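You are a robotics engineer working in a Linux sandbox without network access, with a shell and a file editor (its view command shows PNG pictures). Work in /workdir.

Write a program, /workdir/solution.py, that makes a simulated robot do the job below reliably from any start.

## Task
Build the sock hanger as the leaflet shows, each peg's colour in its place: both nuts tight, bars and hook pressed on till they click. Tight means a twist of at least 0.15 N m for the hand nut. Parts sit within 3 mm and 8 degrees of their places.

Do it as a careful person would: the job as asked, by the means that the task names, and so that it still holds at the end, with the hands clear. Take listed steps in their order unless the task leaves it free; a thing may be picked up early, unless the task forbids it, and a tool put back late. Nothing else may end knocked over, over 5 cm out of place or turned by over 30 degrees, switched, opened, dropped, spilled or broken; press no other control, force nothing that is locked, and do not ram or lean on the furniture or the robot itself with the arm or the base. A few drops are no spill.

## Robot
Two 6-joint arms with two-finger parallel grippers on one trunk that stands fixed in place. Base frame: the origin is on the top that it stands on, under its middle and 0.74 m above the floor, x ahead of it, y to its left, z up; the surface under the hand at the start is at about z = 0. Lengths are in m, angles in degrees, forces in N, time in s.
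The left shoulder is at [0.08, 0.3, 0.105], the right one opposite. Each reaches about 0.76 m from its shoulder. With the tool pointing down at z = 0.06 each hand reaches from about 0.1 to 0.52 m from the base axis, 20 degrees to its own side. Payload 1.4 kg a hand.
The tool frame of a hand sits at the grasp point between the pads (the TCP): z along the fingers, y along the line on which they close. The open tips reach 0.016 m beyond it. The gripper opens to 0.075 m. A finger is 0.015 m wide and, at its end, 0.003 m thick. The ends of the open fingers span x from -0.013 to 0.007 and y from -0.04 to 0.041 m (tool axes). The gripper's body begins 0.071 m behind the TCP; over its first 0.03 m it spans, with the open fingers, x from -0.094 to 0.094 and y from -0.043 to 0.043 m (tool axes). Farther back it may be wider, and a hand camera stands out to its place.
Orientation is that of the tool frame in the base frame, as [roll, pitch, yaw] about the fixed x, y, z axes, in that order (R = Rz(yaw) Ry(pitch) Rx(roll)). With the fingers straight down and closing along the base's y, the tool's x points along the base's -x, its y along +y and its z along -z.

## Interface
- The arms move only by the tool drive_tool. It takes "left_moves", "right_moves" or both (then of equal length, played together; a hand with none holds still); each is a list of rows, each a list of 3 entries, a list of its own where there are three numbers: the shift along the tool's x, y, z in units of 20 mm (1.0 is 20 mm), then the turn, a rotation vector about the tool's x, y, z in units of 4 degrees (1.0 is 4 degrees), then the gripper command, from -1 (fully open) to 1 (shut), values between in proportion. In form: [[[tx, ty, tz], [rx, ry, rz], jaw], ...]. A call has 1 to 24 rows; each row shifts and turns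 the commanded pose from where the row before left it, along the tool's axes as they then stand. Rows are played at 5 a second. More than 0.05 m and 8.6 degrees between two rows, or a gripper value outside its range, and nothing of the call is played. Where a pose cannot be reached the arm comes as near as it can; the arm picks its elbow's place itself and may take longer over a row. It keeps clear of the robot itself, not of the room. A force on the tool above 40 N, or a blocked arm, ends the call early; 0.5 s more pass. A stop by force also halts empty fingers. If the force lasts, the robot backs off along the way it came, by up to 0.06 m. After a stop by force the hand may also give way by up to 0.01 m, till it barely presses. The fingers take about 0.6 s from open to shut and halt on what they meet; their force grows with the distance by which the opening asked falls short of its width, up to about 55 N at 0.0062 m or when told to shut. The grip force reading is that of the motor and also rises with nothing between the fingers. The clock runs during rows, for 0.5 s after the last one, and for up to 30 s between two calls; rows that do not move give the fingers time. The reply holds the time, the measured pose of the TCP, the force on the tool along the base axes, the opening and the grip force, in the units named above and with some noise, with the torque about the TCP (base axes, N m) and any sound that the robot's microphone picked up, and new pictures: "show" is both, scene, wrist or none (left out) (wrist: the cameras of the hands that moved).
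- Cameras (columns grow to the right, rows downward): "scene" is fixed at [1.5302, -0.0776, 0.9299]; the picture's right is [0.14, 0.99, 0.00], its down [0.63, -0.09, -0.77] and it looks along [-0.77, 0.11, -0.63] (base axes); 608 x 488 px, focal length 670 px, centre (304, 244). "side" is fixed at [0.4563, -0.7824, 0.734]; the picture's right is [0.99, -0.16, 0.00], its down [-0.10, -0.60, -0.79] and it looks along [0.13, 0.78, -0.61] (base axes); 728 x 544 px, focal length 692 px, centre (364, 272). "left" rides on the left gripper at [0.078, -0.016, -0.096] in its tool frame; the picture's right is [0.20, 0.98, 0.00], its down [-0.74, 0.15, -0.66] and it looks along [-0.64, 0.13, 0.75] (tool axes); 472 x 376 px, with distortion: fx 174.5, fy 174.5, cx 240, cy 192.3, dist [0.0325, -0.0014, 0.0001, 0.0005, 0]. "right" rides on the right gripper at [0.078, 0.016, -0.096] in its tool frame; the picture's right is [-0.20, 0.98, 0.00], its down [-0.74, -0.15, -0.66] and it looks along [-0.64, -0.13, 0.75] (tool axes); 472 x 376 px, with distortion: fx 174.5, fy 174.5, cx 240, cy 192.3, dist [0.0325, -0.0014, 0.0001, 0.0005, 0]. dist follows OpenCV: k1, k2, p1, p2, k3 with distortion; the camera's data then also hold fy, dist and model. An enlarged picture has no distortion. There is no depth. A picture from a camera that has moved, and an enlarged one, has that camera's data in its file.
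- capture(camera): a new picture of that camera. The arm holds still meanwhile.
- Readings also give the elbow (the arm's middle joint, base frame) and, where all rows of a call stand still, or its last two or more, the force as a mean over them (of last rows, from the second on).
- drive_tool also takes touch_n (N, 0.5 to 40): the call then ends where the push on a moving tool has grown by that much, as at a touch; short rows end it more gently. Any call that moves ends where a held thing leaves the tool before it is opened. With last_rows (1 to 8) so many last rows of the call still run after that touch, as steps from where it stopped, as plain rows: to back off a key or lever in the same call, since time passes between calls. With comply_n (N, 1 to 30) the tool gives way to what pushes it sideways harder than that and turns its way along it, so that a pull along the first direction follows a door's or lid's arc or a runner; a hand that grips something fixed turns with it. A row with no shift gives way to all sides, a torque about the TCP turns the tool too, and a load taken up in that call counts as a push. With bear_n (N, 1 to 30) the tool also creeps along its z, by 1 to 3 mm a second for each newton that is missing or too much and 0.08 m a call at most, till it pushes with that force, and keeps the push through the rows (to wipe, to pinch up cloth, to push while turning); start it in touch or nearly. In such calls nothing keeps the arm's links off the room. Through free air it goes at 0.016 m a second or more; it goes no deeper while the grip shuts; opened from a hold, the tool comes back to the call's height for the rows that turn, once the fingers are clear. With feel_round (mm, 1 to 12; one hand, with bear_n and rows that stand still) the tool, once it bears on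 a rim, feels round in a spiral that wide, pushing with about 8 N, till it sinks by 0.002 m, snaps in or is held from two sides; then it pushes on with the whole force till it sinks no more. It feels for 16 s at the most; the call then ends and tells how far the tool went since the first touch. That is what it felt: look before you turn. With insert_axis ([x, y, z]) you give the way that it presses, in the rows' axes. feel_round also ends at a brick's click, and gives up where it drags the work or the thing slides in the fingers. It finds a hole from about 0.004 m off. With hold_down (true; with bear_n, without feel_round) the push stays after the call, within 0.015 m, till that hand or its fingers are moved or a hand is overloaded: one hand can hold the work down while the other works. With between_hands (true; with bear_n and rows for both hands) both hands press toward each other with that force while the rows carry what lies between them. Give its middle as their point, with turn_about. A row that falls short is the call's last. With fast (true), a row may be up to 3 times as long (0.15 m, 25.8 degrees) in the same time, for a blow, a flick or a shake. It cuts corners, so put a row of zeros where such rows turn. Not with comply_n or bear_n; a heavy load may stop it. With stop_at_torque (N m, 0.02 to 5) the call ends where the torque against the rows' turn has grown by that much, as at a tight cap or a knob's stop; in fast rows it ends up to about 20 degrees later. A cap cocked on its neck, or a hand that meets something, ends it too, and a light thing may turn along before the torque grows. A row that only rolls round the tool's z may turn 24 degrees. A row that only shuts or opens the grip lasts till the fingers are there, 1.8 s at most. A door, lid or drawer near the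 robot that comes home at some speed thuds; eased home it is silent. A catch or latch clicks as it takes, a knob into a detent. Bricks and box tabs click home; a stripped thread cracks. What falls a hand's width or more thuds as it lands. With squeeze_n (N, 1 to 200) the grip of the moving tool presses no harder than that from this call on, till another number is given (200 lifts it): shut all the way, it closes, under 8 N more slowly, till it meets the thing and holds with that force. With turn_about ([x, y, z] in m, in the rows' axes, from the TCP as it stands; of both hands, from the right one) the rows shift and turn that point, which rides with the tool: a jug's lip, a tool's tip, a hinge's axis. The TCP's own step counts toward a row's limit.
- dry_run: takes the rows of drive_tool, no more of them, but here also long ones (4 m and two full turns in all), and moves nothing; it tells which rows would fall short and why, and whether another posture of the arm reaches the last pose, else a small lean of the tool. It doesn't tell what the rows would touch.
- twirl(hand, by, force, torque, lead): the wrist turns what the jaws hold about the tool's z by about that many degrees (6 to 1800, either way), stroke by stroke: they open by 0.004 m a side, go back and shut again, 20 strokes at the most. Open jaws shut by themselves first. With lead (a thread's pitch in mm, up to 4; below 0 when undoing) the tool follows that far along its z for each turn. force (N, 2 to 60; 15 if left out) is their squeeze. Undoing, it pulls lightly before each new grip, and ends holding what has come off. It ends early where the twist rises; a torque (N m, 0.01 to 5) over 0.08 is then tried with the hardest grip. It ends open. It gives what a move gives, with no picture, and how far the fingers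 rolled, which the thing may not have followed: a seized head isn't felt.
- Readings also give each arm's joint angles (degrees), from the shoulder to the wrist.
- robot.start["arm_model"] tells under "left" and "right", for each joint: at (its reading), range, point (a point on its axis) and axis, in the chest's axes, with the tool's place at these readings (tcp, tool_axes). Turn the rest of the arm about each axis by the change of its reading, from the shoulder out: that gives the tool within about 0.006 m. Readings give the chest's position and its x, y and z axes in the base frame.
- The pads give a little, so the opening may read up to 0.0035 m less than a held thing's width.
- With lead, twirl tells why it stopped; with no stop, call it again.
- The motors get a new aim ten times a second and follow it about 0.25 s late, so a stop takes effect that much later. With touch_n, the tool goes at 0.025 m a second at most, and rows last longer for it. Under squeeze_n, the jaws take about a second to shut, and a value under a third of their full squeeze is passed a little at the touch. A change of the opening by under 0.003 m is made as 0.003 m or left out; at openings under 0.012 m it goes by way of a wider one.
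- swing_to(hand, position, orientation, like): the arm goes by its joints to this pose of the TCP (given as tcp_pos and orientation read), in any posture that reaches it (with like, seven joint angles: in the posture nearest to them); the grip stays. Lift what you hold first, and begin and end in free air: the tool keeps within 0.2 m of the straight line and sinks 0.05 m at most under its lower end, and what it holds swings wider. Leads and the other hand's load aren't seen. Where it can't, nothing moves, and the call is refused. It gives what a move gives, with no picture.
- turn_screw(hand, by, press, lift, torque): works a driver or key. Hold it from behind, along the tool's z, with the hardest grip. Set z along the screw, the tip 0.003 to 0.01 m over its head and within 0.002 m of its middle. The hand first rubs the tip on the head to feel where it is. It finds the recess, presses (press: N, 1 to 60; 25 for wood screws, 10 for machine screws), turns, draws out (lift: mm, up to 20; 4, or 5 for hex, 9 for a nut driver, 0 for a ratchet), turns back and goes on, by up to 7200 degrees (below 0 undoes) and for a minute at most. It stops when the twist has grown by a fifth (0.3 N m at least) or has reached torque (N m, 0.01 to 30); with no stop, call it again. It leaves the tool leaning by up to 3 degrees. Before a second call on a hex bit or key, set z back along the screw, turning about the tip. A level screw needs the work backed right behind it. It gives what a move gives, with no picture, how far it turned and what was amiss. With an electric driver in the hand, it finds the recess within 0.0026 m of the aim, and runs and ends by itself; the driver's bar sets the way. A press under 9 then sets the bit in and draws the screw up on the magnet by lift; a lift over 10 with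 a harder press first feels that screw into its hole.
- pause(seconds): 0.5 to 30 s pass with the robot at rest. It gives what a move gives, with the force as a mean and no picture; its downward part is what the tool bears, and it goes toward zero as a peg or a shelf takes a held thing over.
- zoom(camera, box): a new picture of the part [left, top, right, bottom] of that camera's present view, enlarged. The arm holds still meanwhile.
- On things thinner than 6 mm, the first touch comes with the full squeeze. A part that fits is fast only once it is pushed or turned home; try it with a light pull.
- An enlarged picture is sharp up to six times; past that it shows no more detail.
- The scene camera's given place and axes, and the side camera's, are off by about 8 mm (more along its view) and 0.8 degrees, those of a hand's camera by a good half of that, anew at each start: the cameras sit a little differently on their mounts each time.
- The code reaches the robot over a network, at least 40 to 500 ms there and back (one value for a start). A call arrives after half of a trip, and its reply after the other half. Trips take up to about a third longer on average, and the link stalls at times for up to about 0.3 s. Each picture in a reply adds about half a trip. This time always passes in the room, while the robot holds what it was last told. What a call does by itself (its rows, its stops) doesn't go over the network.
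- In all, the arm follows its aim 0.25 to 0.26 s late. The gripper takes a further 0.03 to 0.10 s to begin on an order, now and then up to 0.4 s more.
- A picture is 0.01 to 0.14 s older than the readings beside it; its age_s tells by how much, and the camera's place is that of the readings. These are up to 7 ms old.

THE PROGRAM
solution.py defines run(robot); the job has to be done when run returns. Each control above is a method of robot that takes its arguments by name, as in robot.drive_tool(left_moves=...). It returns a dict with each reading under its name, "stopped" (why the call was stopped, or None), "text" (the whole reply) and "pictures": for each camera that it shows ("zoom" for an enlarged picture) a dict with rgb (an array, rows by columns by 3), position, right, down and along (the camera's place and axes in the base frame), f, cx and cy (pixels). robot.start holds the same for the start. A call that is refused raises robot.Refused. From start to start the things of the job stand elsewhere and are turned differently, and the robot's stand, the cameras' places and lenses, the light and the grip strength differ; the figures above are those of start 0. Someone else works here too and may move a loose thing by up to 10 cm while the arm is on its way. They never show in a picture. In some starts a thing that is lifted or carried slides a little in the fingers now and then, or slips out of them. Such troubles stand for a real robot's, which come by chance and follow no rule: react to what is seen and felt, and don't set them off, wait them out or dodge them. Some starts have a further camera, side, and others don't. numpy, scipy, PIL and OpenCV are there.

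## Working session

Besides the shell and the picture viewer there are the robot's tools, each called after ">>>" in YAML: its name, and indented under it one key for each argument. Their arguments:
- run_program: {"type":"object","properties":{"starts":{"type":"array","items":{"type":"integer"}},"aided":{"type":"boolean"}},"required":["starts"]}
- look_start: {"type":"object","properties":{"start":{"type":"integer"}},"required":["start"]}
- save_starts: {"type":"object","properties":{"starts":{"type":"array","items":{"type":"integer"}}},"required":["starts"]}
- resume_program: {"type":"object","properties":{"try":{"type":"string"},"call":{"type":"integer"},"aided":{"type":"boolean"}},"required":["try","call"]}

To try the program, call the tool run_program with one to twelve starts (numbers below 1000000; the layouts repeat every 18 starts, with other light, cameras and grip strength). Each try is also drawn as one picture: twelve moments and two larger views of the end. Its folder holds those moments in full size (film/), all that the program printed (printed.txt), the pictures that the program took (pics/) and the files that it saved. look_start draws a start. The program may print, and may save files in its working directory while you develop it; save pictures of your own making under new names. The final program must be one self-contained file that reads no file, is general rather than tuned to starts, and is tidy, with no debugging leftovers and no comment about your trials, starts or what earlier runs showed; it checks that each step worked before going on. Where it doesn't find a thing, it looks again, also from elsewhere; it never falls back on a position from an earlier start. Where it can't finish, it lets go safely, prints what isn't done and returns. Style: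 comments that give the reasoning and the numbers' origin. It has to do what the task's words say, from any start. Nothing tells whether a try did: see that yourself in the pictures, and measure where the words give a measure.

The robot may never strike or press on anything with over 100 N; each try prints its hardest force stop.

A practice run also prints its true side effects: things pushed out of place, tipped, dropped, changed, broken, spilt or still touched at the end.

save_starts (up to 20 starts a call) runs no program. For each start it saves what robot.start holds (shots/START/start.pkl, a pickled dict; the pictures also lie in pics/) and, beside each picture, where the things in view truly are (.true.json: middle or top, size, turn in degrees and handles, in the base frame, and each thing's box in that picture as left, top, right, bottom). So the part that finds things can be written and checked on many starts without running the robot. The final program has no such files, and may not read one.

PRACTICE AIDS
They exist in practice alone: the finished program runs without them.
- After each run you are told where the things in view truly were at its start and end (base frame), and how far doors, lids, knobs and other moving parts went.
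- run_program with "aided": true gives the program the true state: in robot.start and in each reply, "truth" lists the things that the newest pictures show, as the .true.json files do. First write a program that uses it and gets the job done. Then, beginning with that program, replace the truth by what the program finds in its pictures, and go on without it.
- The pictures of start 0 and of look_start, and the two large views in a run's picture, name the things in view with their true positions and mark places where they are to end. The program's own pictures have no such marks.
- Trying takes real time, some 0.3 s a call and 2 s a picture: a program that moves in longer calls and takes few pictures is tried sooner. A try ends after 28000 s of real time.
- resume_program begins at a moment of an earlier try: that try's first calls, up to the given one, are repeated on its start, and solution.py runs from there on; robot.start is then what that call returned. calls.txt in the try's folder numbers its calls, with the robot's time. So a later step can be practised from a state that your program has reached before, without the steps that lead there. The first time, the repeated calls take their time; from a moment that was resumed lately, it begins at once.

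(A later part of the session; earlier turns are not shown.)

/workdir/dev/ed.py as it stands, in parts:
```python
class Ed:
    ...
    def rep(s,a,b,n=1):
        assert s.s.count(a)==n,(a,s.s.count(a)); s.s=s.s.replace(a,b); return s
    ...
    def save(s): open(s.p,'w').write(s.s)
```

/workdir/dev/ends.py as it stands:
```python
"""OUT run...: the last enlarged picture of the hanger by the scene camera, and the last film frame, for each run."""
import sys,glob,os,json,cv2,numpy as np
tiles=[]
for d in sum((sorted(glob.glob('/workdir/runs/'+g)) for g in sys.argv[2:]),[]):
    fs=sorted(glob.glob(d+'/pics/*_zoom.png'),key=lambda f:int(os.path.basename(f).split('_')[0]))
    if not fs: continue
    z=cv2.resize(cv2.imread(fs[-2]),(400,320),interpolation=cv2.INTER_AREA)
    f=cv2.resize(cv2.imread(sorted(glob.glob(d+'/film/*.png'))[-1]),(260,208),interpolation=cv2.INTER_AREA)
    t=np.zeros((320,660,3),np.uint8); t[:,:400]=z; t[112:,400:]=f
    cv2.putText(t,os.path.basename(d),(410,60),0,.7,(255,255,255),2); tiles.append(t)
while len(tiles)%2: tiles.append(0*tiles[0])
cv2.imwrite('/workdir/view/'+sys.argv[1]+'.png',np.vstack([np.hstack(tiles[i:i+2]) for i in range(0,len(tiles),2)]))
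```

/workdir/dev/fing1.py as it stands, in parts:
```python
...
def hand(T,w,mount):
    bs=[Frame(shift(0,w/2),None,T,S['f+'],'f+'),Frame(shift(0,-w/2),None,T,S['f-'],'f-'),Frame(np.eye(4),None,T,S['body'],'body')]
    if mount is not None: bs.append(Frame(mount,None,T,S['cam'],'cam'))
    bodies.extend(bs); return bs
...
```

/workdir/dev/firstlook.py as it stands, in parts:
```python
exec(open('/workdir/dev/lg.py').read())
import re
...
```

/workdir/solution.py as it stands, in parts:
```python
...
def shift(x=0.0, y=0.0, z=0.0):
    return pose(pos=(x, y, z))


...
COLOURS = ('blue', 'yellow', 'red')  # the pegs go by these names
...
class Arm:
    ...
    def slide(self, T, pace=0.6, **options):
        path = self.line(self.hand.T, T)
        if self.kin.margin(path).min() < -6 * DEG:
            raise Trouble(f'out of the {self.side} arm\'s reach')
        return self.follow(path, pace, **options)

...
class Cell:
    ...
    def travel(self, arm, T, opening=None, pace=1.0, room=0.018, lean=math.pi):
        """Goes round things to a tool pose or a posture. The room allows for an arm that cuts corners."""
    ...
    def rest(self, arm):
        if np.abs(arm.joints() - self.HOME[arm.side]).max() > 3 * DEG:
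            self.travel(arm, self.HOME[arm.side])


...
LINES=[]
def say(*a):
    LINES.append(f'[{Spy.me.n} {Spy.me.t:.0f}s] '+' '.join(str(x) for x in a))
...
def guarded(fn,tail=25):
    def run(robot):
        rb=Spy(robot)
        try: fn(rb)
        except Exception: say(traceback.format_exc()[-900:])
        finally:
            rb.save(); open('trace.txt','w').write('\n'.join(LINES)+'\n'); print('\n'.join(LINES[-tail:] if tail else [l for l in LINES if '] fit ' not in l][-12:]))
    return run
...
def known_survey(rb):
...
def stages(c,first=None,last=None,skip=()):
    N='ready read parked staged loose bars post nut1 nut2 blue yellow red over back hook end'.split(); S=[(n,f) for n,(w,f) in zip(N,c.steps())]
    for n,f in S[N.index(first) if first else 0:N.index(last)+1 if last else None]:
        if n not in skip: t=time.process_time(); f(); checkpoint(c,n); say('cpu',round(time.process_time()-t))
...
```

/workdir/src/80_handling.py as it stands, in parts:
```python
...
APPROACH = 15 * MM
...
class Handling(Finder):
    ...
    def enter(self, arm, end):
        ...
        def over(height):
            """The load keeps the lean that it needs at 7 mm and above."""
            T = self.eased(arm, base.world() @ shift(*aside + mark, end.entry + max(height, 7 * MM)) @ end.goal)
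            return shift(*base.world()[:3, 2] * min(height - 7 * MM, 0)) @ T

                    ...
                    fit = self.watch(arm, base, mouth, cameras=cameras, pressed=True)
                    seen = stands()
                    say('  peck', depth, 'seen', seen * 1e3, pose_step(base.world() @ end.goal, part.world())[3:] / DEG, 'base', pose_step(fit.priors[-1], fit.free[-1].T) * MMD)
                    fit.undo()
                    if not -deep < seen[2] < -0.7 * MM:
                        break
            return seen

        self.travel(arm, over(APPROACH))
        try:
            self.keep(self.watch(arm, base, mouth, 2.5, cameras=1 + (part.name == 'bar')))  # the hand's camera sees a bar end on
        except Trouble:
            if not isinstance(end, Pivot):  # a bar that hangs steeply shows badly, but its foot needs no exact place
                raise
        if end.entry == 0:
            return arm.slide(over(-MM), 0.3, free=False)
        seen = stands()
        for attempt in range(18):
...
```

```bash
cd /workdir; python3 - <<'E'
import sys; sys.path.insert(0,'/workdir/dev')
from ed import Ed
e=Ed('src/80_handling.py')
e.rep('''        self.travel(arm, over(APPROACH))
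''','''        by_eye = end.entry > 0 and np.linalg.norm(part.T[:3, 3]) > 0.07  # a bar that is held so may hang 7 degrees low
        self.travel(arm, over(APPROACH + 0.01 * by_eye))
''')
e.save()
E
export OMP_NUM_THREADS=1 OPENBLAS_NUM_THREADS=1
cat > /tmp/m.py <<'E'
def main(rb):
    c=known_survey(rb); c.colours=COLOURS; left,right=c.arms
    left.slide(shift(z=0.04) @ left.hand.T); right.slide(shift(0, -0.01, 0.03) @ right.hand.T); c.rest(right)
    stages(c,'parked'); say('summary',len([l for l in LINES if 'TROUBLE' in l]),'troubles')
run=guarded(main,1)
E
dev/build.sh /tmp/m.py && timeout 560 python3 dev/mock.py 1; dev/build.sh; python3 dev/lint.py; md5sum solution.py; diff -r dev/src_062 src; head -30 solution.py
```

```text
[707 746s] summary 0 troubles
mock ok: calls 707 pictures 289 time 747 cpu 176.7
unused local sweep count
unused local sweep tool
2959 lines
f93cf5881e78615daf388ec761a0126d  solution.py
diff -r dev/src_062/60_arm.py src/60_arm.py
64c64
<         self.aim, self.jaw = None, -1.0
---
>         self.aim, self.jaw, self.heard = None, -1.0, ''
226a227
>         self.heard += reply.get('heard', '')
diff -r dev/src_062/75_finding.py src/75_finding.py
120a121
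> SLANTS = (turns(0, np.arange(10, 51, 5) * DEG)[:, None] @ turns(1, np.arange(-30, 46, 15) * DEG)).reshape(-1, 3, 3)
287c288
<     def guesses(self, name, clues, area, rests):
---
>     def guesses(self, name, clues, area, rests, rocking=0.0):
314,315c315,316
<                 steps = self.random.normal(0, size * 4 * MM, (8, 40, 3))
<                 rot = turns(2, 2 * steps[..., 2] / shape.radius) @ best[:, :3, :3]
---
>                 steps, pitch = self.random.normal(0, size * 4 * MM, (8, 40, 3)), self.random.normal(0, size * rocking, (8, 40))
>                 rot = turns(2, 2 * steps[..., 2] / shape.radius) @ best[:, :3, :3] @ turns(0, pitch)
352a354,357
>                 found.append((self.proof(part, clues), part.T))
>         if name == 'bar' and fallen and best_of(found)[0] < 0.85 and np.sum(around & ON_MAT) > 20:  # it may lean on the spine
>             Ts, part.cov = self.guesses(name, clues, around & ON_MAT, SLANTS, 4 * DEG), spread(3, (3, 12, 3))
>             for part.T in Ts[np.argsort(-likeness(clues, Ts, name))[:10]]:
diff -r dev/src_062/80_handling.py src/80_handling.py
144c144,145
<         """The least twist on a push fit makes it bind, so the hand rocks round as the force grows."""
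---
>         """The least twist on a push fit makes it bind, so the hand rocks round as the force grows. Afterwards
>         the grip is eased to what the last 4 N need, as a hard one could prise the part off when the spine tilts."""
149a151
>         self.arm.set_jaws(0, 10)
477a480,483
>         def beside(at):
>             """Whether the load is below the mouth but farther aside than its play and a view's error allow."""
>             return at[2] < 0 and np.hypot(*at[:2]) > (7 if part.name in COLOURS else 4) * MM
> 
493c499,500
<         self.travel(arm, over(APPROACH))
---
>         by_eye = end.entry > 0 and np.linalg.norm(part.T[:3, 3]) > 0.07  # a bar that is held so may hang 7 degrees low
>         self.travel(arm, over(APPROACH + 0.01 * by_eye))
500a508
>         seen = stands()
503a512,513
>             if beside(seen):  # on the straight way to the mouth it would catch
>                 arm.slide(shift(z=0.01 - seen[2]) @ arm.hand.T, 0.3, free=False)
505c515
<             if attempt % 4 == 1 or attempt == 0 or part.name in COLOURS:
---
>             if attempt % 4 == 1 or attempt == 0 or part.name in COLOURS or beside(seen):
509c519
<             if seen[2] < 0.5 * MM - deep:
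---
>             if seen[2] < 0.5 * MM - deep and not beside(seen):
615c625,626
<             way = self.way(begun, ends) or self.way([part for part in parts if part not in begun], ends)
---
>             blocked = any(np.linalg.norm((part.world() - ends[0].world())[:3, 3] * (1, 1, 0.4)) < 0.015 for part in begun)
>             way = self.way(begun, ends) or self.way([part for part in parts if part not in begun and not blocked], ends)
660a672,678
>     def popped(self):
>         return sum(arm.heard.count('pop') for arm in self.arms)
> 
>     def all_home(self, team):
>         """Whether the sounds add up: a part snaps as it goes home, and pops if it comes off again."""
>         return sum(arm.heard.count('snap') for arm in self.arms) - self.popped() >= len(team)
> 
670c688
<                 self.grip(arm, part, holds[arm])
---
>                 self.grip(arm, part, holds[arm], hard=part not in self.fast)
676c694
<                 push.home(part in self.fast)
---
>                 push.home(part in self.fast or (self.popped() and self.all_home(team)))
686a705,706
>             if self.popped():  # the sound doesn't tell which of two parts it was
>                 self.fast = self.fast.union(team.values()) if self.all_home(team) else self.fast.difference(team.values())
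diff -r dev/src_062/85_job.py src/85_job.py
155,156c155,159
<         """Presses till each part has clicked, each time in a stronger hold, and looks at them."""
<         for attempt in range(4):
---
>         """Presses till each part has clicked, each time in a stronger hold, and looks at them.
>         Of two parts, the one that then stands higher is the likelier to be loose, and is pressed first."""
>         for arm in self.arms:
>             arm.heard = ''
>         for attempt in range(5):
170a174
>             team = dict(sorted(team.items(), key=lambda pair: -pair[1].T[2, 3]))
"""Builds the sock hanger that the leaflet shows.

The arms are soft and their readings are off by more than the parts' play, so nothing is placed by the
readings alone. Each thing has a shape, which is fitted to the edges in the cameras' pictures; the same fits
calibrate the cameras and the arms. A part is looked at before it is gripped, over its place, while it goes
in and after it is let go. Whatever isn't where it should be is sought anew and brought again.

From the top down: poses, shapes, fitting, kinematics, the things, the arms, the workplace, finding things,
taking and placing, and the job. Lengths are in m and angles in radians, unless a comment or a name says
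otherwise. Costs only rank the ways to do a thing: about 1 is easy, and 10 is at the end of an arm's reach.
"""

import contextlib
import itertools
import math

import cv2
import numpy as np
from scipy.linalg import block_diag
from scipy.spatial.transform import Rotation

MM = 0.001
DEG = math.pi / 180
UP = np.array([0.0, 0.0, 1.0])


# ---------------------------------------------------------------- poses

def pose(rot=None, pos=None):
    out = np.eye(4)
```

```bash
cd /workdir; cp solution.py dev/final_068.py; cp -r src dev/src_068
```

```text
(no output)
```

>>> run_program:
  starts: [145,146,147,148,149,150,151,152,153,154,155,156]

```text
start 145: the program ran to its end; ended at 1538 s after 1057 calls; force stops 0; side effects: none; picture: runs/068_start145/film.png
truly, at the start (base frame, m): hanging peg middle [0.387, 0.187, 0.055], turned 135.0 degrees; hanging peg middle [0.29, 0.089, 0.055], turned 135.0 degrees; hanging peg middle [0.324, 0.185, 0.055], turned 135.0 degrees; hanging peg middle [0.42, 0.219, 0.055], turned 135.0 degrees; hanging peg middle [0.322, 0.122, 0.055], turned 135.0 degrees; hanging peg middle [0.356, 0.218, 0.055], turned 135.0 degrees; hanging peg middle [0.259, 0.12, 0.055], turned 135.0 degrees; hanging peg middle [0.355, 0.154, 0.055], turned 135.0 degrees; hanging peg middle [0.389, 0.25, 0.055], turned 135.0 degrees; hanging peg middle [0.291, 0.153, 0.055], turned 135.0 degrees; hanger post middle [0.318, 0.269, 0.038], turned -135.0 degrees; cross bar middle [0.761, -0.252, 0.027], turned 135.0 degrees; cross bar middle [0.732, -0.223, 0.027], turned 135.0 degrees; cross bar middle [0.703, -0.194, 0.027], turned 135.0 degrees; cross bar middle [0.674, -0.165, 0.027], turned 135.0 degrees; hand nut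 middle [0.608, 0.042, 0.019], turned 135.0 degrees
truly, at the end (base frame, m): hanging peg middle [0.478, 0.147, 0.081], turned 135.0 degrees; hanging peg middle [0.549, -0.161, 0.081], turned 134.0 degrees; hanging peg middle [0.668, -0.046, 0.081], turned 134.0 degrees; hanging peg middle [0.361, 0.031, 0.081], turned 135.0 degrees; hanging peg middle [0.517, 0.107, 0.081], turned 134.0 degrees; hanging peg middle [0.629, -0.006, 0.081], turned 134.0 degrees; hanging peg middle [0.511, -0.122, 0.081], turned 135.0 degrees; hanging peg middle [0.399, -0.007, 0.081], turned 135.0 degrees; hanging peg middle [0.394, 0.114, 0.067], turned 134.0 degrees; hanging peg middle [0.633, -0.128, 0.067], turned 134.0 degrees; hanger post middle [0.513, -0.007, 0.117], turned 134.0 degrees; cross bar middle [0.608, -0.103, 0.095], turned 134.0 degrees; cross bar middle [0.57, -0.064, 0.095], turned 135.0 degrees; cross bar middle [0.458, 0.05, 0.095], turned 134.0 degrees; cross bar middle [0.419, 0.089, 0.095], turned 135.0 degrees; hand nut middle [0.487, 0.02, 0.106], turned 102.0 degrees
The hanger is built.

start 146: the program ran to its end; ended at 1478 s after 1116 calls; force stops 0; side effects: none; picture: runs/068_start146/film.png
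truly, at the start (base frame, m): hanging peg middle [0.387, 0.187, 0.055], turned 135.0 degrees; hanging peg middle [0.29, 0.089, 0.055], turned 135.0 degrees; hanging peg middle [0.324, 0.185, 0.055], turned 135.0 degrees; hanging peg middle [0.42, 0.219, 0.055], turned 135.0 degrees; hanging peg middle [0.322, 0.122, 0.055], turned 135.0 degrees; hanging peg middle [0.356, 0.218, 0.055], turned 135.0 degrees; hanging peg middle [0.259, 0.12, 0.055], turned 135.0 degrees; hanging peg middle [0.355, 0.154, 0.055], turned 135.0 degrees; hanging peg middle [0.389, 0.25, 0.055], turned 135.0 degrees; hanging peg middle [0.291, 0.153, 0.055], turned 135.0 degrees; hanger post middle [0.318, 0.269, 0.038], turned -135.0 degrees; cross bar middle [0.761, -0.252, 0.027], turned 135.0 degrees; cross bar middle [0.732, -0.223, 0.027], turned 135.0 degrees; cross bar middle [0.703, -0.194, 0.027], turned 135.0 degrees; cross bar middle [0.674, -0.165, 0.027], turned 135.0 degrees; hand nut middle [0.608, 0.042, 0.019], turned 135.0 degrees
truly, at the end (base frame, m): hanging peg middle [0.477, 0.146, 0.081], turned 134.0 degrees; hanging peg middle [0.547, -0.162, 0.081], turned 134.0 degrees; hanging peg middle [0.665, -0.049, 0.081], turned 134.0 degrees; hanging peg middle [0.359, 0.031, 0.081], turned 134.0 degrees; hanging peg middle [0.508, -0.123, 0.081], turned 134.0 degrees; hanging peg middle [0.397, -0.009, 0.081], turned 134.0 degrees; hanging peg middle [0.627, -0.01, 0.081], turned 133.0 degrees; hanging peg middle [0.515, 0.106, 0.081], turned 134.0 degrees; hanging peg middle [0.394, 0.114, 0.067], turned 133.0 degrees; hanging peg middle [0.63, -0.131, 0.067], turned 134.0 degrees; hanger post middle [0.512, -0.007, 0.117], turned 134.0 degrees; cross bar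 middle [0.606, -0.105, 0.095], turned 134.0 degrees; cross bar middle [0.568, -0.066, 0.095], turned 134.0 degrees; cross bar middle [0.456, 0.049, 0.095], turned 134.0 degrees; cross bar middle [0.418, 0.089, 0.095], turned 134.0 degrees; hand nut middle [0.538, -0.036, 0.106], turned 108.0 degrees
The hanger is built.

start 147: the program ran to its end; ended at 1383 s after 1049 calls; force stops 0; side effects: none; picture: runs/068_start147/film.png
truly, at the start (base frame, m): hanging peg middle [0.387, 0.187, 0.055], turned 135.0 degrees; hanging peg middle [0.29, 0.089, 0.055], turned 135.0 degrees; hanging peg middle [0.324, 0.185, 0.055], turned 135.0 degrees; hanging peg middle [0.42, 0.219, 0.055], turned 135.0 degrees; hanging peg middle [0.322, 0.122, 0.055], turned 135.0 degrees; hanging peg middle [0.356, 0.218, 0.055], turned 135.0 degrees; hanging peg middle [0.259, 0.12, 0.055], turned 135.0 degrees; hanging peg middle [0.355, 0.154, 0.055], turned 135.0 degrees; hanging peg middle [0.389, 0.25, 0.055], turned 135.0 degrees; hanging peg middle [0.291, 0.153, 0.055], turned 135.0 degrees; hanger post middle [0.318, 0.269, 0.038], turned -135.0 degrees; cross bar middle [0.761, -0.252, 0.027], turned 135.0 degrees; cross bar middle [0.732, -0.223, 0.027], turned 135.0 degrees; cross bar middle [0.703, -0.194, 0.027], turned 135.0 degrees; cross bar middle [0.674, -0.165, 0.027], turned 135.0 degrees; hand nut middle [0.608, 0.042, 0.019], turned 135.0 degrees
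truly, at the end (base frame, m): hanging peg middle [0.478, 0.145, 0.081], turned 135.0 degrees; hanging peg middle [0.549, -0.163, 0.081], turned 134.0 degrees; hanging peg middle [0.667, -0.048, 0.081], turned 135.0 degrees; hanging peg middle [0.361, 0.03, 0.081], turned 135.0 degrees; hanging peg middle [0.511, -0.124, 0.081], turned 135.0 degrees; hanging peg middle [0.399, -0.009, 0.081], turned 134.0 degrees; hanging peg middle [0.628, -0.009, 0.081], turned 135.0 degrees; hanging peg middle [0.517, 0.105, 0.081], turned 135.0 degrees; hanging peg middle [0.395, 0.113, 0.067], turned 134.0 degrees; hanging peg middle [0.632, -0.131, 0.067], turned 134.0 degrees; hanger post middle [0.514, -0.01, 0.117], turned -46.0 degrees; cross bar middle [0.608, -0.106, 0.095], turned 134.0 degrees; cross bar middle [0.57, -0.067, 0.095], turned 135.0 degrees; cross bar middle [0.458, 0.048, 0.095], turned 134.0 degrees; cross bar middle [0.42, 0.087, 0.095], turned 135.0 degrees; hand nut middle [0.54, -0.037, 0.106], turned 109.0 degrees
The hanger is built.

start 148: the program ran to its end; ended at 1680 s after 1063 calls; force stops 0; side effects: none; picture: runs/068_start148/film.png
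truly, at the start (base frame, m): hanging peg middle [0.387, 0.187, 0.055], turned 135.0 degrees; hanging peg middle [0.29, 0.089, 0.055], turned 135.0 degrees; hanging peg middle [0.324, 0.185, 0.055], turned 135.0 degrees; hanging peg middle [0.42, 0.219, 0.055], turned 135.0 degrees; hanging peg middle [0.322, 0.122, 0.055], turned 135.0 degrees; hanging peg middle [0.356, 0.218, 0.055], turned 135.0 degrees; hanging peg middle [0.259, 0.12, 0.055], turned 135.0 degrees; hanging peg middle [0.355, 0.154, 0.055], turned 135.0 degrees; hanging peg middle [0.389, 0.25, 0.055], turned 135.0 degrees; hanging peg middle [0.291, 0.153, 0.055], turned 135.0 degrees; hanger post middle [0.318, 0.269, 0.038], turned -135.0 degrees; cross bar middle [0.761, -0.252, 0.027], turned 135.0 degrees; cross bar middle [0.732, -0.223, 0.027], turned 135.0 degrees; cross bar middle [0.703, -0.194, 0.027], turned 135.0 degrees; cross bar middle [0.674, -0.165, 0.027], turned 135.0 degrees; hand nut middle [0.608, 0.042, 0.019], turned 135.0 degrees
truly, at the end (base frame, m): hanging peg middle [0.477, 0.145, 0.081], turned 135.0 degrees; hanging peg middle [0.548, -0.163, 0.081], turned 134.0 degrees; hanging peg middle [0.666, -0.049, 0.081], turned 134.0 degrees; hanging peg middle [0.36, 0.03, 0.081], turned 135.0 degrees; hanging peg middle [0.516, 0.106, 0.081], turned 133.0 degrees; hanging peg middle [0.627, -0.01, 0.081], turned 134.0 degrees; hanging peg middle [0.509, -0.124, 0.081], turned 134.0 degrees; hanging peg middle [0.398, -0.009, 0.081], turned 134.0 degrees; hanging peg middle [0.394, 0.112, 0.067], turned 134.0 degrees; hanging peg middle [0.631, -0.13, 0.067], turned 134.0 degrees; hanger post middle [0.512, -0.009, 0.117], turned 134.0 degrees; cross bar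 middle [0.607, -0.106, 0.095], turned 134.0 degrees; cross bar middle [0.568, -0.066, 0.095], turned 134.0 degrees; cross bar middle [0.457, 0.048, 0.095], turned 134.0 degrees; cross bar middle [0.418, 0.088, 0.095], turned 135.0 degrees; hand nut middle [0.539, -0.036, 0.106], turned 114.0 degrees
Trying again, as the nut is not seen in the hand.
The hanger is built.

start 149: the program ran to its end; ended at 1494 s after 1083 calls; force stops 0; side effects: none; picture: runs/068_start149/film.png
truly, at the start (base frame, m): hanging peg middle [0.387, 0.187, 0.055], turned 135.0 degrees; hanging peg middle [0.29, 0.089, 0.055], turned 135.0 degrees; hanging peg middle [0.324, 0.185, 0.055], turned 135.0 degrees; hanging peg middle [0.42, 0.219, 0.055], turned 135.0 degrees; hanging peg middle [0.322, 0.122, 0.055], turned 135.0 degrees; hanging peg middle [0.356, 0.218, 0.055], turned 135.0 degrees; hanging peg middle [0.259, 0.12, 0.055], turned 135.0 degrees; hanging peg middle [0.355, 0.154, 0.055], turned 135.0 degrees; hanging peg middle [0.389, 0.25, 0.055], turned 135.0 degrees; hanging peg middle [0.291, 0.153, 0.055], turned 135.0 degrees; hanger post middle [0.318, 0.269, 0.038], turned -135.0 degrees; cross bar middle [0.761, -0.252, 0.027], turned 135.0 degrees; cross bar middle [0.732, -0.223, 0.027], turned 135.0 degrees; cross bar middle [0.703, -0.194, 0.027], turned 135.0 degrees; cross bar middle [0.674, -0.165, 0.027], turned 135.0 degrees; hand nut middle [0.608, 0.042, 0.019], turned 135.0 degrees
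truly, at the end (base frame, m): hanging peg middle [0.476, 0.147, 0.081], turned 135.0 degrees; hanging peg middle [0.548, -0.161, 0.081], turned 134.0 degrees; hanging peg middle [0.666, -0.047, 0.081], turned 134.0 degrees; hanging peg middle [0.36, 0.031, 0.081], turned 135.0 degrees; hanging peg middle [0.515, 0.107, 0.081], turned 135.0 degrees; hanging peg middle [0.628, -0.008, 0.081], turned 134.0 degrees; hanging peg middle [0.51, -0.122, 0.081], turned 134.0 degrees; hanging peg middle [0.398, -0.008, 0.081], turned 134.0 degrees; hanging peg middle [0.394, 0.114, 0.067], turned 135.0 degrees; hanging peg middle [0.632, -0.129, 0.067], turned 134.0 degrees; hanger post middle [0.512, -0.007, 0.117], turned 135.0 degrees; cross bar middle [0.607, -0.104, 0.095], turned 134.0 degrees; cross bar middle [0.569, -0.065, 0.095], turned 134.0 degrees; cross bar middle [0.457, 0.05, 0.095], turned 134.0 degrees; cross bar middle [0.418, 0.089, 0.095], turned 135.0 degrees; hand nut middle [0.486, 0.02, 0.106], turned 130.0 degrees
The hanger is built.

start 150: the program ran to its end; ended at 1702 s after 1042 calls; force stops 0; side effects: none; picture: runs/068_start150/film.png
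truly, at the start (base frame, m): hanging peg middle [0.387, 0.187, 0.055], turned 135.0 degrees; hanging peg middle [0.29, 0.089, 0.055], turned 135.0 degrees; hanging peg middle [0.324, 0.185, 0.055], turned 135.0 degrees; hanging peg middle [0.42, 0.219, 0.055], turned 135.0 degrees; hanging peg middle [0.322, 0.122, 0.055], turned 135.0 degrees; hanging peg middle [0.356, 0.218, 0.055], turned 135.0 degrees; hanging peg middle [0.259, 0.12, 0.055], turned 135.0 degrees; hanging peg middle [0.355, 0.154, 0.055], turned 135.0 degrees; hanging peg middle [0.389, 0.25, 0.055], turned 135.0 degrees; hanging peg middle [0.291, 0.153, 0.055], turned 135.0 degrees; hanger post middle [0.318, 0.269, 0.038], turned -135.0 degrees; cross bar middle [0.761, -0.252, 0.027], turned 135.0 degrees; cross bar middle [0.732, -0.223, 0.027], turned 135.0 degrees; cross bar middle [0.703, -0.194, 0.027], turned 135.0 degrees; cross bar middle [0.674, -0.165, 0.027], turned 135.0 degrees; hand nut middle [0.608, 0.042, 0.019], turned 135.0 degrees
truly, at the end (base frame, m): hanging peg middle [0.478, 0.146, 0.081], turned 135.0 degrees; hanging peg middle [0.55, -0.162, 0.081], turned 135.0 degrees; hanging peg middle [0.667, -0.047, 0.081], turned 135.0 degrees; hanging peg middle [0.361, 0.03, 0.081], turned 135.0 degrees; hanging peg middle [0.399, -0.009, 0.081], turned 134.0 degrees; hanging peg middle [0.629, -0.008, 0.081], turned 134.0 degrees; hanging peg middle [0.511, -0.123, 0.081], turned 134.0 degrees; hanging peg middle [0.517, 0.106, 0.081], turned 135.0 degrees; hanging peg middle [0.395, 0.113, 0.067], turned 134.0 degrees; hanging peg middle [0.634, -0.13, 0.067], turned 135.0 degrees; hanger post middle [0.514, -0.007, 0.117], turned -45.0 degrees; cross bar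 middle [0.609, -0.104, 0.095], turned 135.0 degrees; cross bar middle [0.57, -0.065, 0.095], turned 134.0 degrees; cross bar middle [0.458, 0.049, 0.095], turned 134.0 degrees; cross bar middle [0.42, 0.088, 0.095], turned 135.0 degrees; hand nut middle [0.488, 0.019, 0.106], turned 118.0 degrees
The hanger is built.

start 151: the program ran to its end; ended at 1904 s after 1067 calls; force stops 0; side effects: none; picture: runs/068_start151/film.png
truly, at the start (base frame, m): hanging peg middle [0.387, 0.187, 0.055], turned 135.0 degrees; hanging peg middle [0.29, 0.089, 0.055], turned 135.0 degrees; hanging peg middle [0.324, 0.185, 0.055], turned 135.0 degrees; hanging peg middle [0.42, 0.219, 0.055], turned 135.0 degrees; hanging peg middle [0.322, 0.122, 0.055], turned 135.0 degrees; hanging peg middle [0.356, 0.218, 0.055], turned 135.0 degrees; hanging peg middle [0.259, 0.12, 0.055], turned 135.0 degrees; hanging peg middle [0.355, 0.154, 0.055], turned 135.0 degrees; hanging peg middle [0.389, 0.25, 0.055], turned 135.0 degrees; hanging peg middle [0.291, 0.153, 0.055], turned 135.0 degrees; hanger post middle [0.318, 0.269, 0.038], turned -135.0 degrees; cross bar middle [0.761, -0.252, 0.027], turned 135.0 degrees; cross bar middle [0.732, -0.223, 0.027], turned 135.0 degrees; cross bar middle [0.703, -0.194, 0.027], turned 135.0 degrees; cross bar middle [0.674, -0.165, 0.027], turned 135.0 degrees; hand nut middle [0.608, 0.042, 0.019], turned 135.0 degrees
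truly, at the end (base frame, m): hanging peg middle [0.477, 0.146, 0.081], turned 135.0 degrees; hanging peg middle [0.548, -0.162, 0.081], turned 134.0 degrees; hanging peg middle [0.666, -0.048, 0.081], turned 134.0 degrees; hanging peg middle [0.36, 0.031, 0.081], turned 135.0 degrees; hanging peg middle [0.399, -0.009, 0.081], turned 135.0 degrees; hanging peg middle [0.627, -0.009, 0.081], turned 134.0 degrees; hanging peg middle [0.51, -0.123, 0.081], turned 134.0 degrees; hanging peg middle [0.515, 0.107, 0.081], turned 135.0 degrees; hanging peg middle [0.394, 0.114, 0.067], turned 134.0 degrees; hanging peg middle [0.632, -0.13, 0.067], turned 134.0 degrees; hanger post middle [0.513, -0.008, 0.117], turned 134.0 degrees; cross bar middle [0.607, -0.105, 0.095], turned 134.0 degrees; cross bar middle [0.568, -0.066, 0.095], turned 134.0 degrees; cross bar middle [0.457, 0.049, 0.095], turned 135.0 degrees; cross bar middle [0.418, 0.088, 0.095], turned 135.0 degrees; hand nut middle [0.486, 0.019, 0.106], turned 127.0 degrees
The hanger is built.

start 152: the program ran to its end; ended at 1493 s after 1083 calls; force stops 0; side effects: none; picture: runs/068_start152/film.png
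truly, at the start (base frame, m): hanging peg middle [0.387, 0.187, 0.055], turned 135.0 degrees; hanging peg middle [0.29, 0.089, 0.055], turned 135.0 degrees; hanging peg middle [0.324, 0.185, 0.055], turned 135.0 degrees; hanging peg middle [0.42, 0.219, 0.055], turned 135.0 degrees; hanging peg middle [0.322, 0.122, 0.055], turned 135.0 degrees; hanging peg middle [0.356, 0.218, 0.055], turned 135.0 degrees; hanging peg middle [0.259, 0.12, 0.055], turned 135.0 degrees; hanging peg middle [0.355, 0.154, 0.055], turned 135.0 degrees; hanging peg middle [0.389, 0.25, 0.055], turned 135.0 degrees; hanging peg middle [0.291, 0.153, 0.055], turned 135.0 degrees; hanger post middle [0.318, 0.269, 0.038], turned -135.0 degrees; cross bar middle [0.761, -0.252, 0.027], turned 135.0 degrees; cross bar middle [0.732, -0.223, 0.027], turned 135.0 degrees; cross bar middle [0.703, -0.194, 0.027], turned 135.0 degrees; cross bar middle [0.674, -0.165, 0.027], turned 135.0 degrees; hand nut middle [0.608, 0.042, 0.019], turned 135.0 degrees
truly, at the end (base frame, m): hanging peg middle [0.476, 0.146, 0.081], turned 134.0 degrees; hanging peg middle [0.545, -0.163, 0.081], turned 135.0 degrees; hanging peg middle [0.664, -0.049, 0.081], turned 134.0 degrees; hanging peg middle [0.359, 0.032, 0.081], turned 134.0 degrees; hanging peg middle [0.507, -0.123, 0.081], turned 134.0 degrees; hanging peg middle [0.396, -0.007, 0.081], turned 133.0 degrees; hanging peg middle [0.625, -0.01, 0.081], turned 134.0 degrees; hanging peg middle [0.515, 0.105, 0.081], turned 134.0 degrees; hanging peg middle [0.394, 0.114, 0.067], turned 134.0 degrees; hanging peg middle [0.629, -0.131, 0.067], turned 134.0 degrees; hanger post middle [0.511, -0.01, 0.117], turned 134.0 degrees; cross bar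 middle [0.604, -0.106, 0.095], turned 134.0 degrees; cross bar middle [0.566, -0.066, 0.095], turned 134.0 degrees; cross bar middle [0.455, 0.049, 0.095], turned 133.0 degrees; cross bar middle [0.417, 0.089, 0.095], turned 134.0 degrees; hand nut middle [0.484, 0.019, 0.106], turned 87.0 degrees
The hanger is built.

start 153: the program ran to its end; ended at 1619 s after 1008 calls; force stops 0; side effects: none; picture: runs/068_start153/film.png
truly, at the start (base frame, m): hanging peg middle [0.388, 0.187, 0.055], turned 135.0 degrees; hanging peg middle [0.29, 0.089, 0.055], turned 135.0 degrees; hanging peg middle [0.324, 0.186, 0.055], turned 135.0 degrees; hanging peg middle [0.42, 0.219, 0.055], turned 135.0 degrees; hanging peg middle [0.323, 0.122, 0.055], turned 135.0 degrees; hanging peg middle [0.357, 0.218, 0.055], turned 135.0 degrees; hanging peg middle [0.259, 0.121, 0.055], turned 135.0 degrees; hanging peg middle [0.355, 0.154, 0.055], turned 135.0 degrees; hanging peg middle [0.389, 0.251, 0.055], turned 135.0 degrees; hanging peg middle [0.292, 0.153, 0.055], turned 135.0 degrees; hanger post middle [0.319, 0.269, 0.038], turned -135.0 degrees; cross bar middle [0.761, -0.252, 0.027], turned 135.0 degrees; cross bar middle [0.732, -0.223, 0.027], turned 135.0 degrees; cross bar middle [0.703, -0.194, 0.027], turned 135.0 degrees; cross bar middle [0.674, -0.165, 0.027], turned 135.0 degrees; hand nut middle [0.608, 0.043, 0.019], turned 135.0 degrees
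truly, at the end (base frame, m): hanging peg middle [0.479, 0.146, 0.081], turned 134.0 degrees; hanging peg middle [0.55, -0.162, 0.081], turned 134.0 degrees; hanging peg middle [0.668, -0.047, 0.081], turned 134.0 degrees; hanging peg middle [0.361, 0.031, 0.081], turned 134.0 degrees; hanging peg middle [0.512, -0.123, 0.081], turned 134.0 degrees; hanging peg middle [0.399, -0.008, 0.081], turned 134.0 degrees; hanging peg middle [0.629, -0.007, 0.081], turned 134.0 degrees; hanging peg middle [0.517, 0.107, 0.081], turned 134.0 degrees; hanging peg middle [0.396, 0.113, 0.067], turned 134.0 degrees; hanging peg middle [0.633, -0.13, 0.067], turned 133.0 degrees; hanger post middle [0.514, -0.008, 0.117], turned 134.0 degrees; cross bar middle [0.609, -0.104, 0.095], turned 134.0 degrees; cross bar middle [0.57, -0.065, 0.095], turned 134.0 degrees; cross bar middle [0.458, 0.049, 0.095], turned 134.0 degrees; cross bar middle [0.42, 0.089, 0.095], turned 134.0 degrees; hand nut middle [0.541, -0.035, 0.106], turned 109.0 degrees
The hanger is built.

start 154: the program ran to its end; ended at 1788 s after 1018 calls; force stops 0; side effects: none; picture: runs/068_start154/film.png
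truly, at the start (base frame, m): hanging peg middle [0.387, 0.187, 0.055], turned 135.0 degrees; hanging peg middle [0.29, 0.089, 0.055], turned 135.0 degrees; hanging peg middle [0.324, 0.185, 0.055], turned 135.0 degrees; hanging peg middle [0.42, 0.219, 0.055], turned 135.0 degrees; hanging peg middle [0.322, 0.122, 0.055], turned 135.0 degrees; hanging peg middle [0.356, 0.218, 0.055], turned 135.0 degrees; hanging peg middle [0.259, 0.12, 0.055], turned 135.0 degrees; hanging peg middle [0.355, 0.154, 0.055], turned 135.0 degrees; hanging peg middle [0.389, 0.25, 0.055], turned 135.0 degrees; hanging peg middle [0.291, 0.153, 0.055], turned 135.0 degrees; hanger post middle [0.318, 0.269, 0.038], turned -135.0 degrees; cross bar middle [0.761, -0.252, 0.027], turned 135.0 degrees; cross bar middle [0.732, -0.223, 0.027], turned 135.0 degrees; cross bar middle [0.703, -0.194, 0.027], turned 135.0 degrees; cross bar middle [0.674, -0.165, 0.027], turned 135.0 degrees; hand nut middle [0.608, 0.042, 0.019], turned 135.0 degrees
truly, at the end (base frame, m): hanging peg middle [0.478, 0.146, 0.081], turned 134.0 degrees; hanging peg middle [0.549, -0.162, 0.081], turned 134.0 degrees; hanging peg middle [0.666, -0.048, 0.081], turned 134.0 degrees; hanging peg middle [0.36, 0.032, 0.081], turned 134.0 degrees; hanging peg middle [0.516, 0.107, 0.081], turned 134.0 degrees; hanging peg middle [0.628, -0.008, 0.081], turned 134.0 degrees; hanging peg middle [0.51, -0.122, 0.081], turned 134.0 degrees; hanging peg middle [0.398, -0.008, 0.081], turned 134.0 degrees; hanging peg middle [0.394, 0.114, 0.067], turned 134.0 degrees; hanging peg middle [0.631, -0.13, 0.067], turned 135.0 degrees; hanger post middle [0.512, -0.008, 0.117], turned 134.0 degrees; cross bar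 middle [0.607, -0.105, 0.095], turned 134.0 degrees; cross bar middle [0.569, -0.065, 0.095], turned 134.0 degrees; cross bar middle [0.457, 0.049, 0.095], turned 134.0 degrees; cross bar middle [0.419, 0.089, 0.095], turned 134.0 degrees; hand nut middle [0.487, 0.019, 0.106], turned 112.0 degrees
The hanger is built.

start 155: the program ran to its end; ended at 1694 s after 1044 calls; force stops 0; side effects: none; picture: runs/068_start155/film.png
truly, at the start (base frame, m): hanging peg middle [0.388, 0.187, 0.055], turned 135.0 degrees; hanging peg middle [0.29, 0.089, 0.055], turned 135.0 degrees; hanging peg middle [0.324, 0.185, 0.055], turned 135.0 degrees; hanging peg middle [0.42, 0.219, 0.055], turned 135.0 degrees; hanging peg middle [0.322, 0.122, 0.055], turned 135.0 degrees; hanging peg middle [0.356, 0.218, 0.055], turned 135.0 degrees; hanging peg middle [0.259, 0.12, 0.055], turned 135.0 degrees; hanging peg middle [0.355, 0.154, 0.055], turned 135.0 degrees; hanging peg middle [0.389, 0.25, 0.055], turned 135.0 degrees; hanging peg middle [0.291, 0.153, 0.055], turned 135.0 degrees; hanger post middle [0.318, 0.269, 0.038], turned -135.0 degrees; cross bar middle [0.761, -0.252, 0.027], turned 135.0 degrees; cross bar middle [0.732, -0.223, 0.027], turned 135.0 degrees; cross bar middle [0.703, -0.194, 0.027], turned 135.0 degrees; cross bar middle [0.674, -0.165, 0.027], turned 135.0 degrees; hand nut middle [0.608, 0.042, 0.019], turned 135.0 degrees
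truly, at the end (base frame, m): hanging peg middle [0.478, 0.145, 0.081], turned 132.0 degrees; hanging peg middle [0.549, -0.162, 0.081], turned 135.0 degrees; hanging peg middle [0.666, -0.048, 0.081], turned 134.0 degrees; hanging peg middle [0.36, 0.031, 0.081], turned 134.0 degrees; hanging peg middle [0.511, -0.123, 0.081], turned 134.0 degrees; hanging peg middle [0.398, -0.008, 0.081], turned 134.0 degrees; hanging peg middle [0.628, -0.008, 0.081], turned 134.0 degrees; hanging peg middle [0.516, 0.106, 0.081], turned 134.0 degrees; hanging peg middle [0.394, 0.114, 0.067], turned 135.0 degrees; hanging peg middle [0.633, -0.13, 0.067], turned 134.0 degrees; hanger post middle [0.513, -0.009, 0.117], turned 134.0 degrees; cross bar middle [0.608, -0.105, 0.095], turned 134.0 degrees; cross bar middle [0.569, -0.065, 0.095], turned 134.0 degrees; cross bar middle [0.457, 0.049, 0.095], turned 134.0 degrees; cross bar middle [0.419, 0.088, 0.095], turned 134.0 degrees; hand nut middle [0.487, 0.019, 0.106], turned 118.0 degrees
The hanger is built.

start 156: the simulator could not run this start; take another
```

```bash
cd /workdir; md5sum solution.py dev/final_068.py; python3 dev/ends.py m120 '068_*'; ls view | tail -5; wc -l solution.py
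```

```text
f93cf5881e78615daf388ec761a0126d  solution.py
f93cf5881e78615daf388ec761a0126d  dev/final_068.py
m95.png
m96.png
m97.png
m98.png
m99.png
2958 solution.py
```

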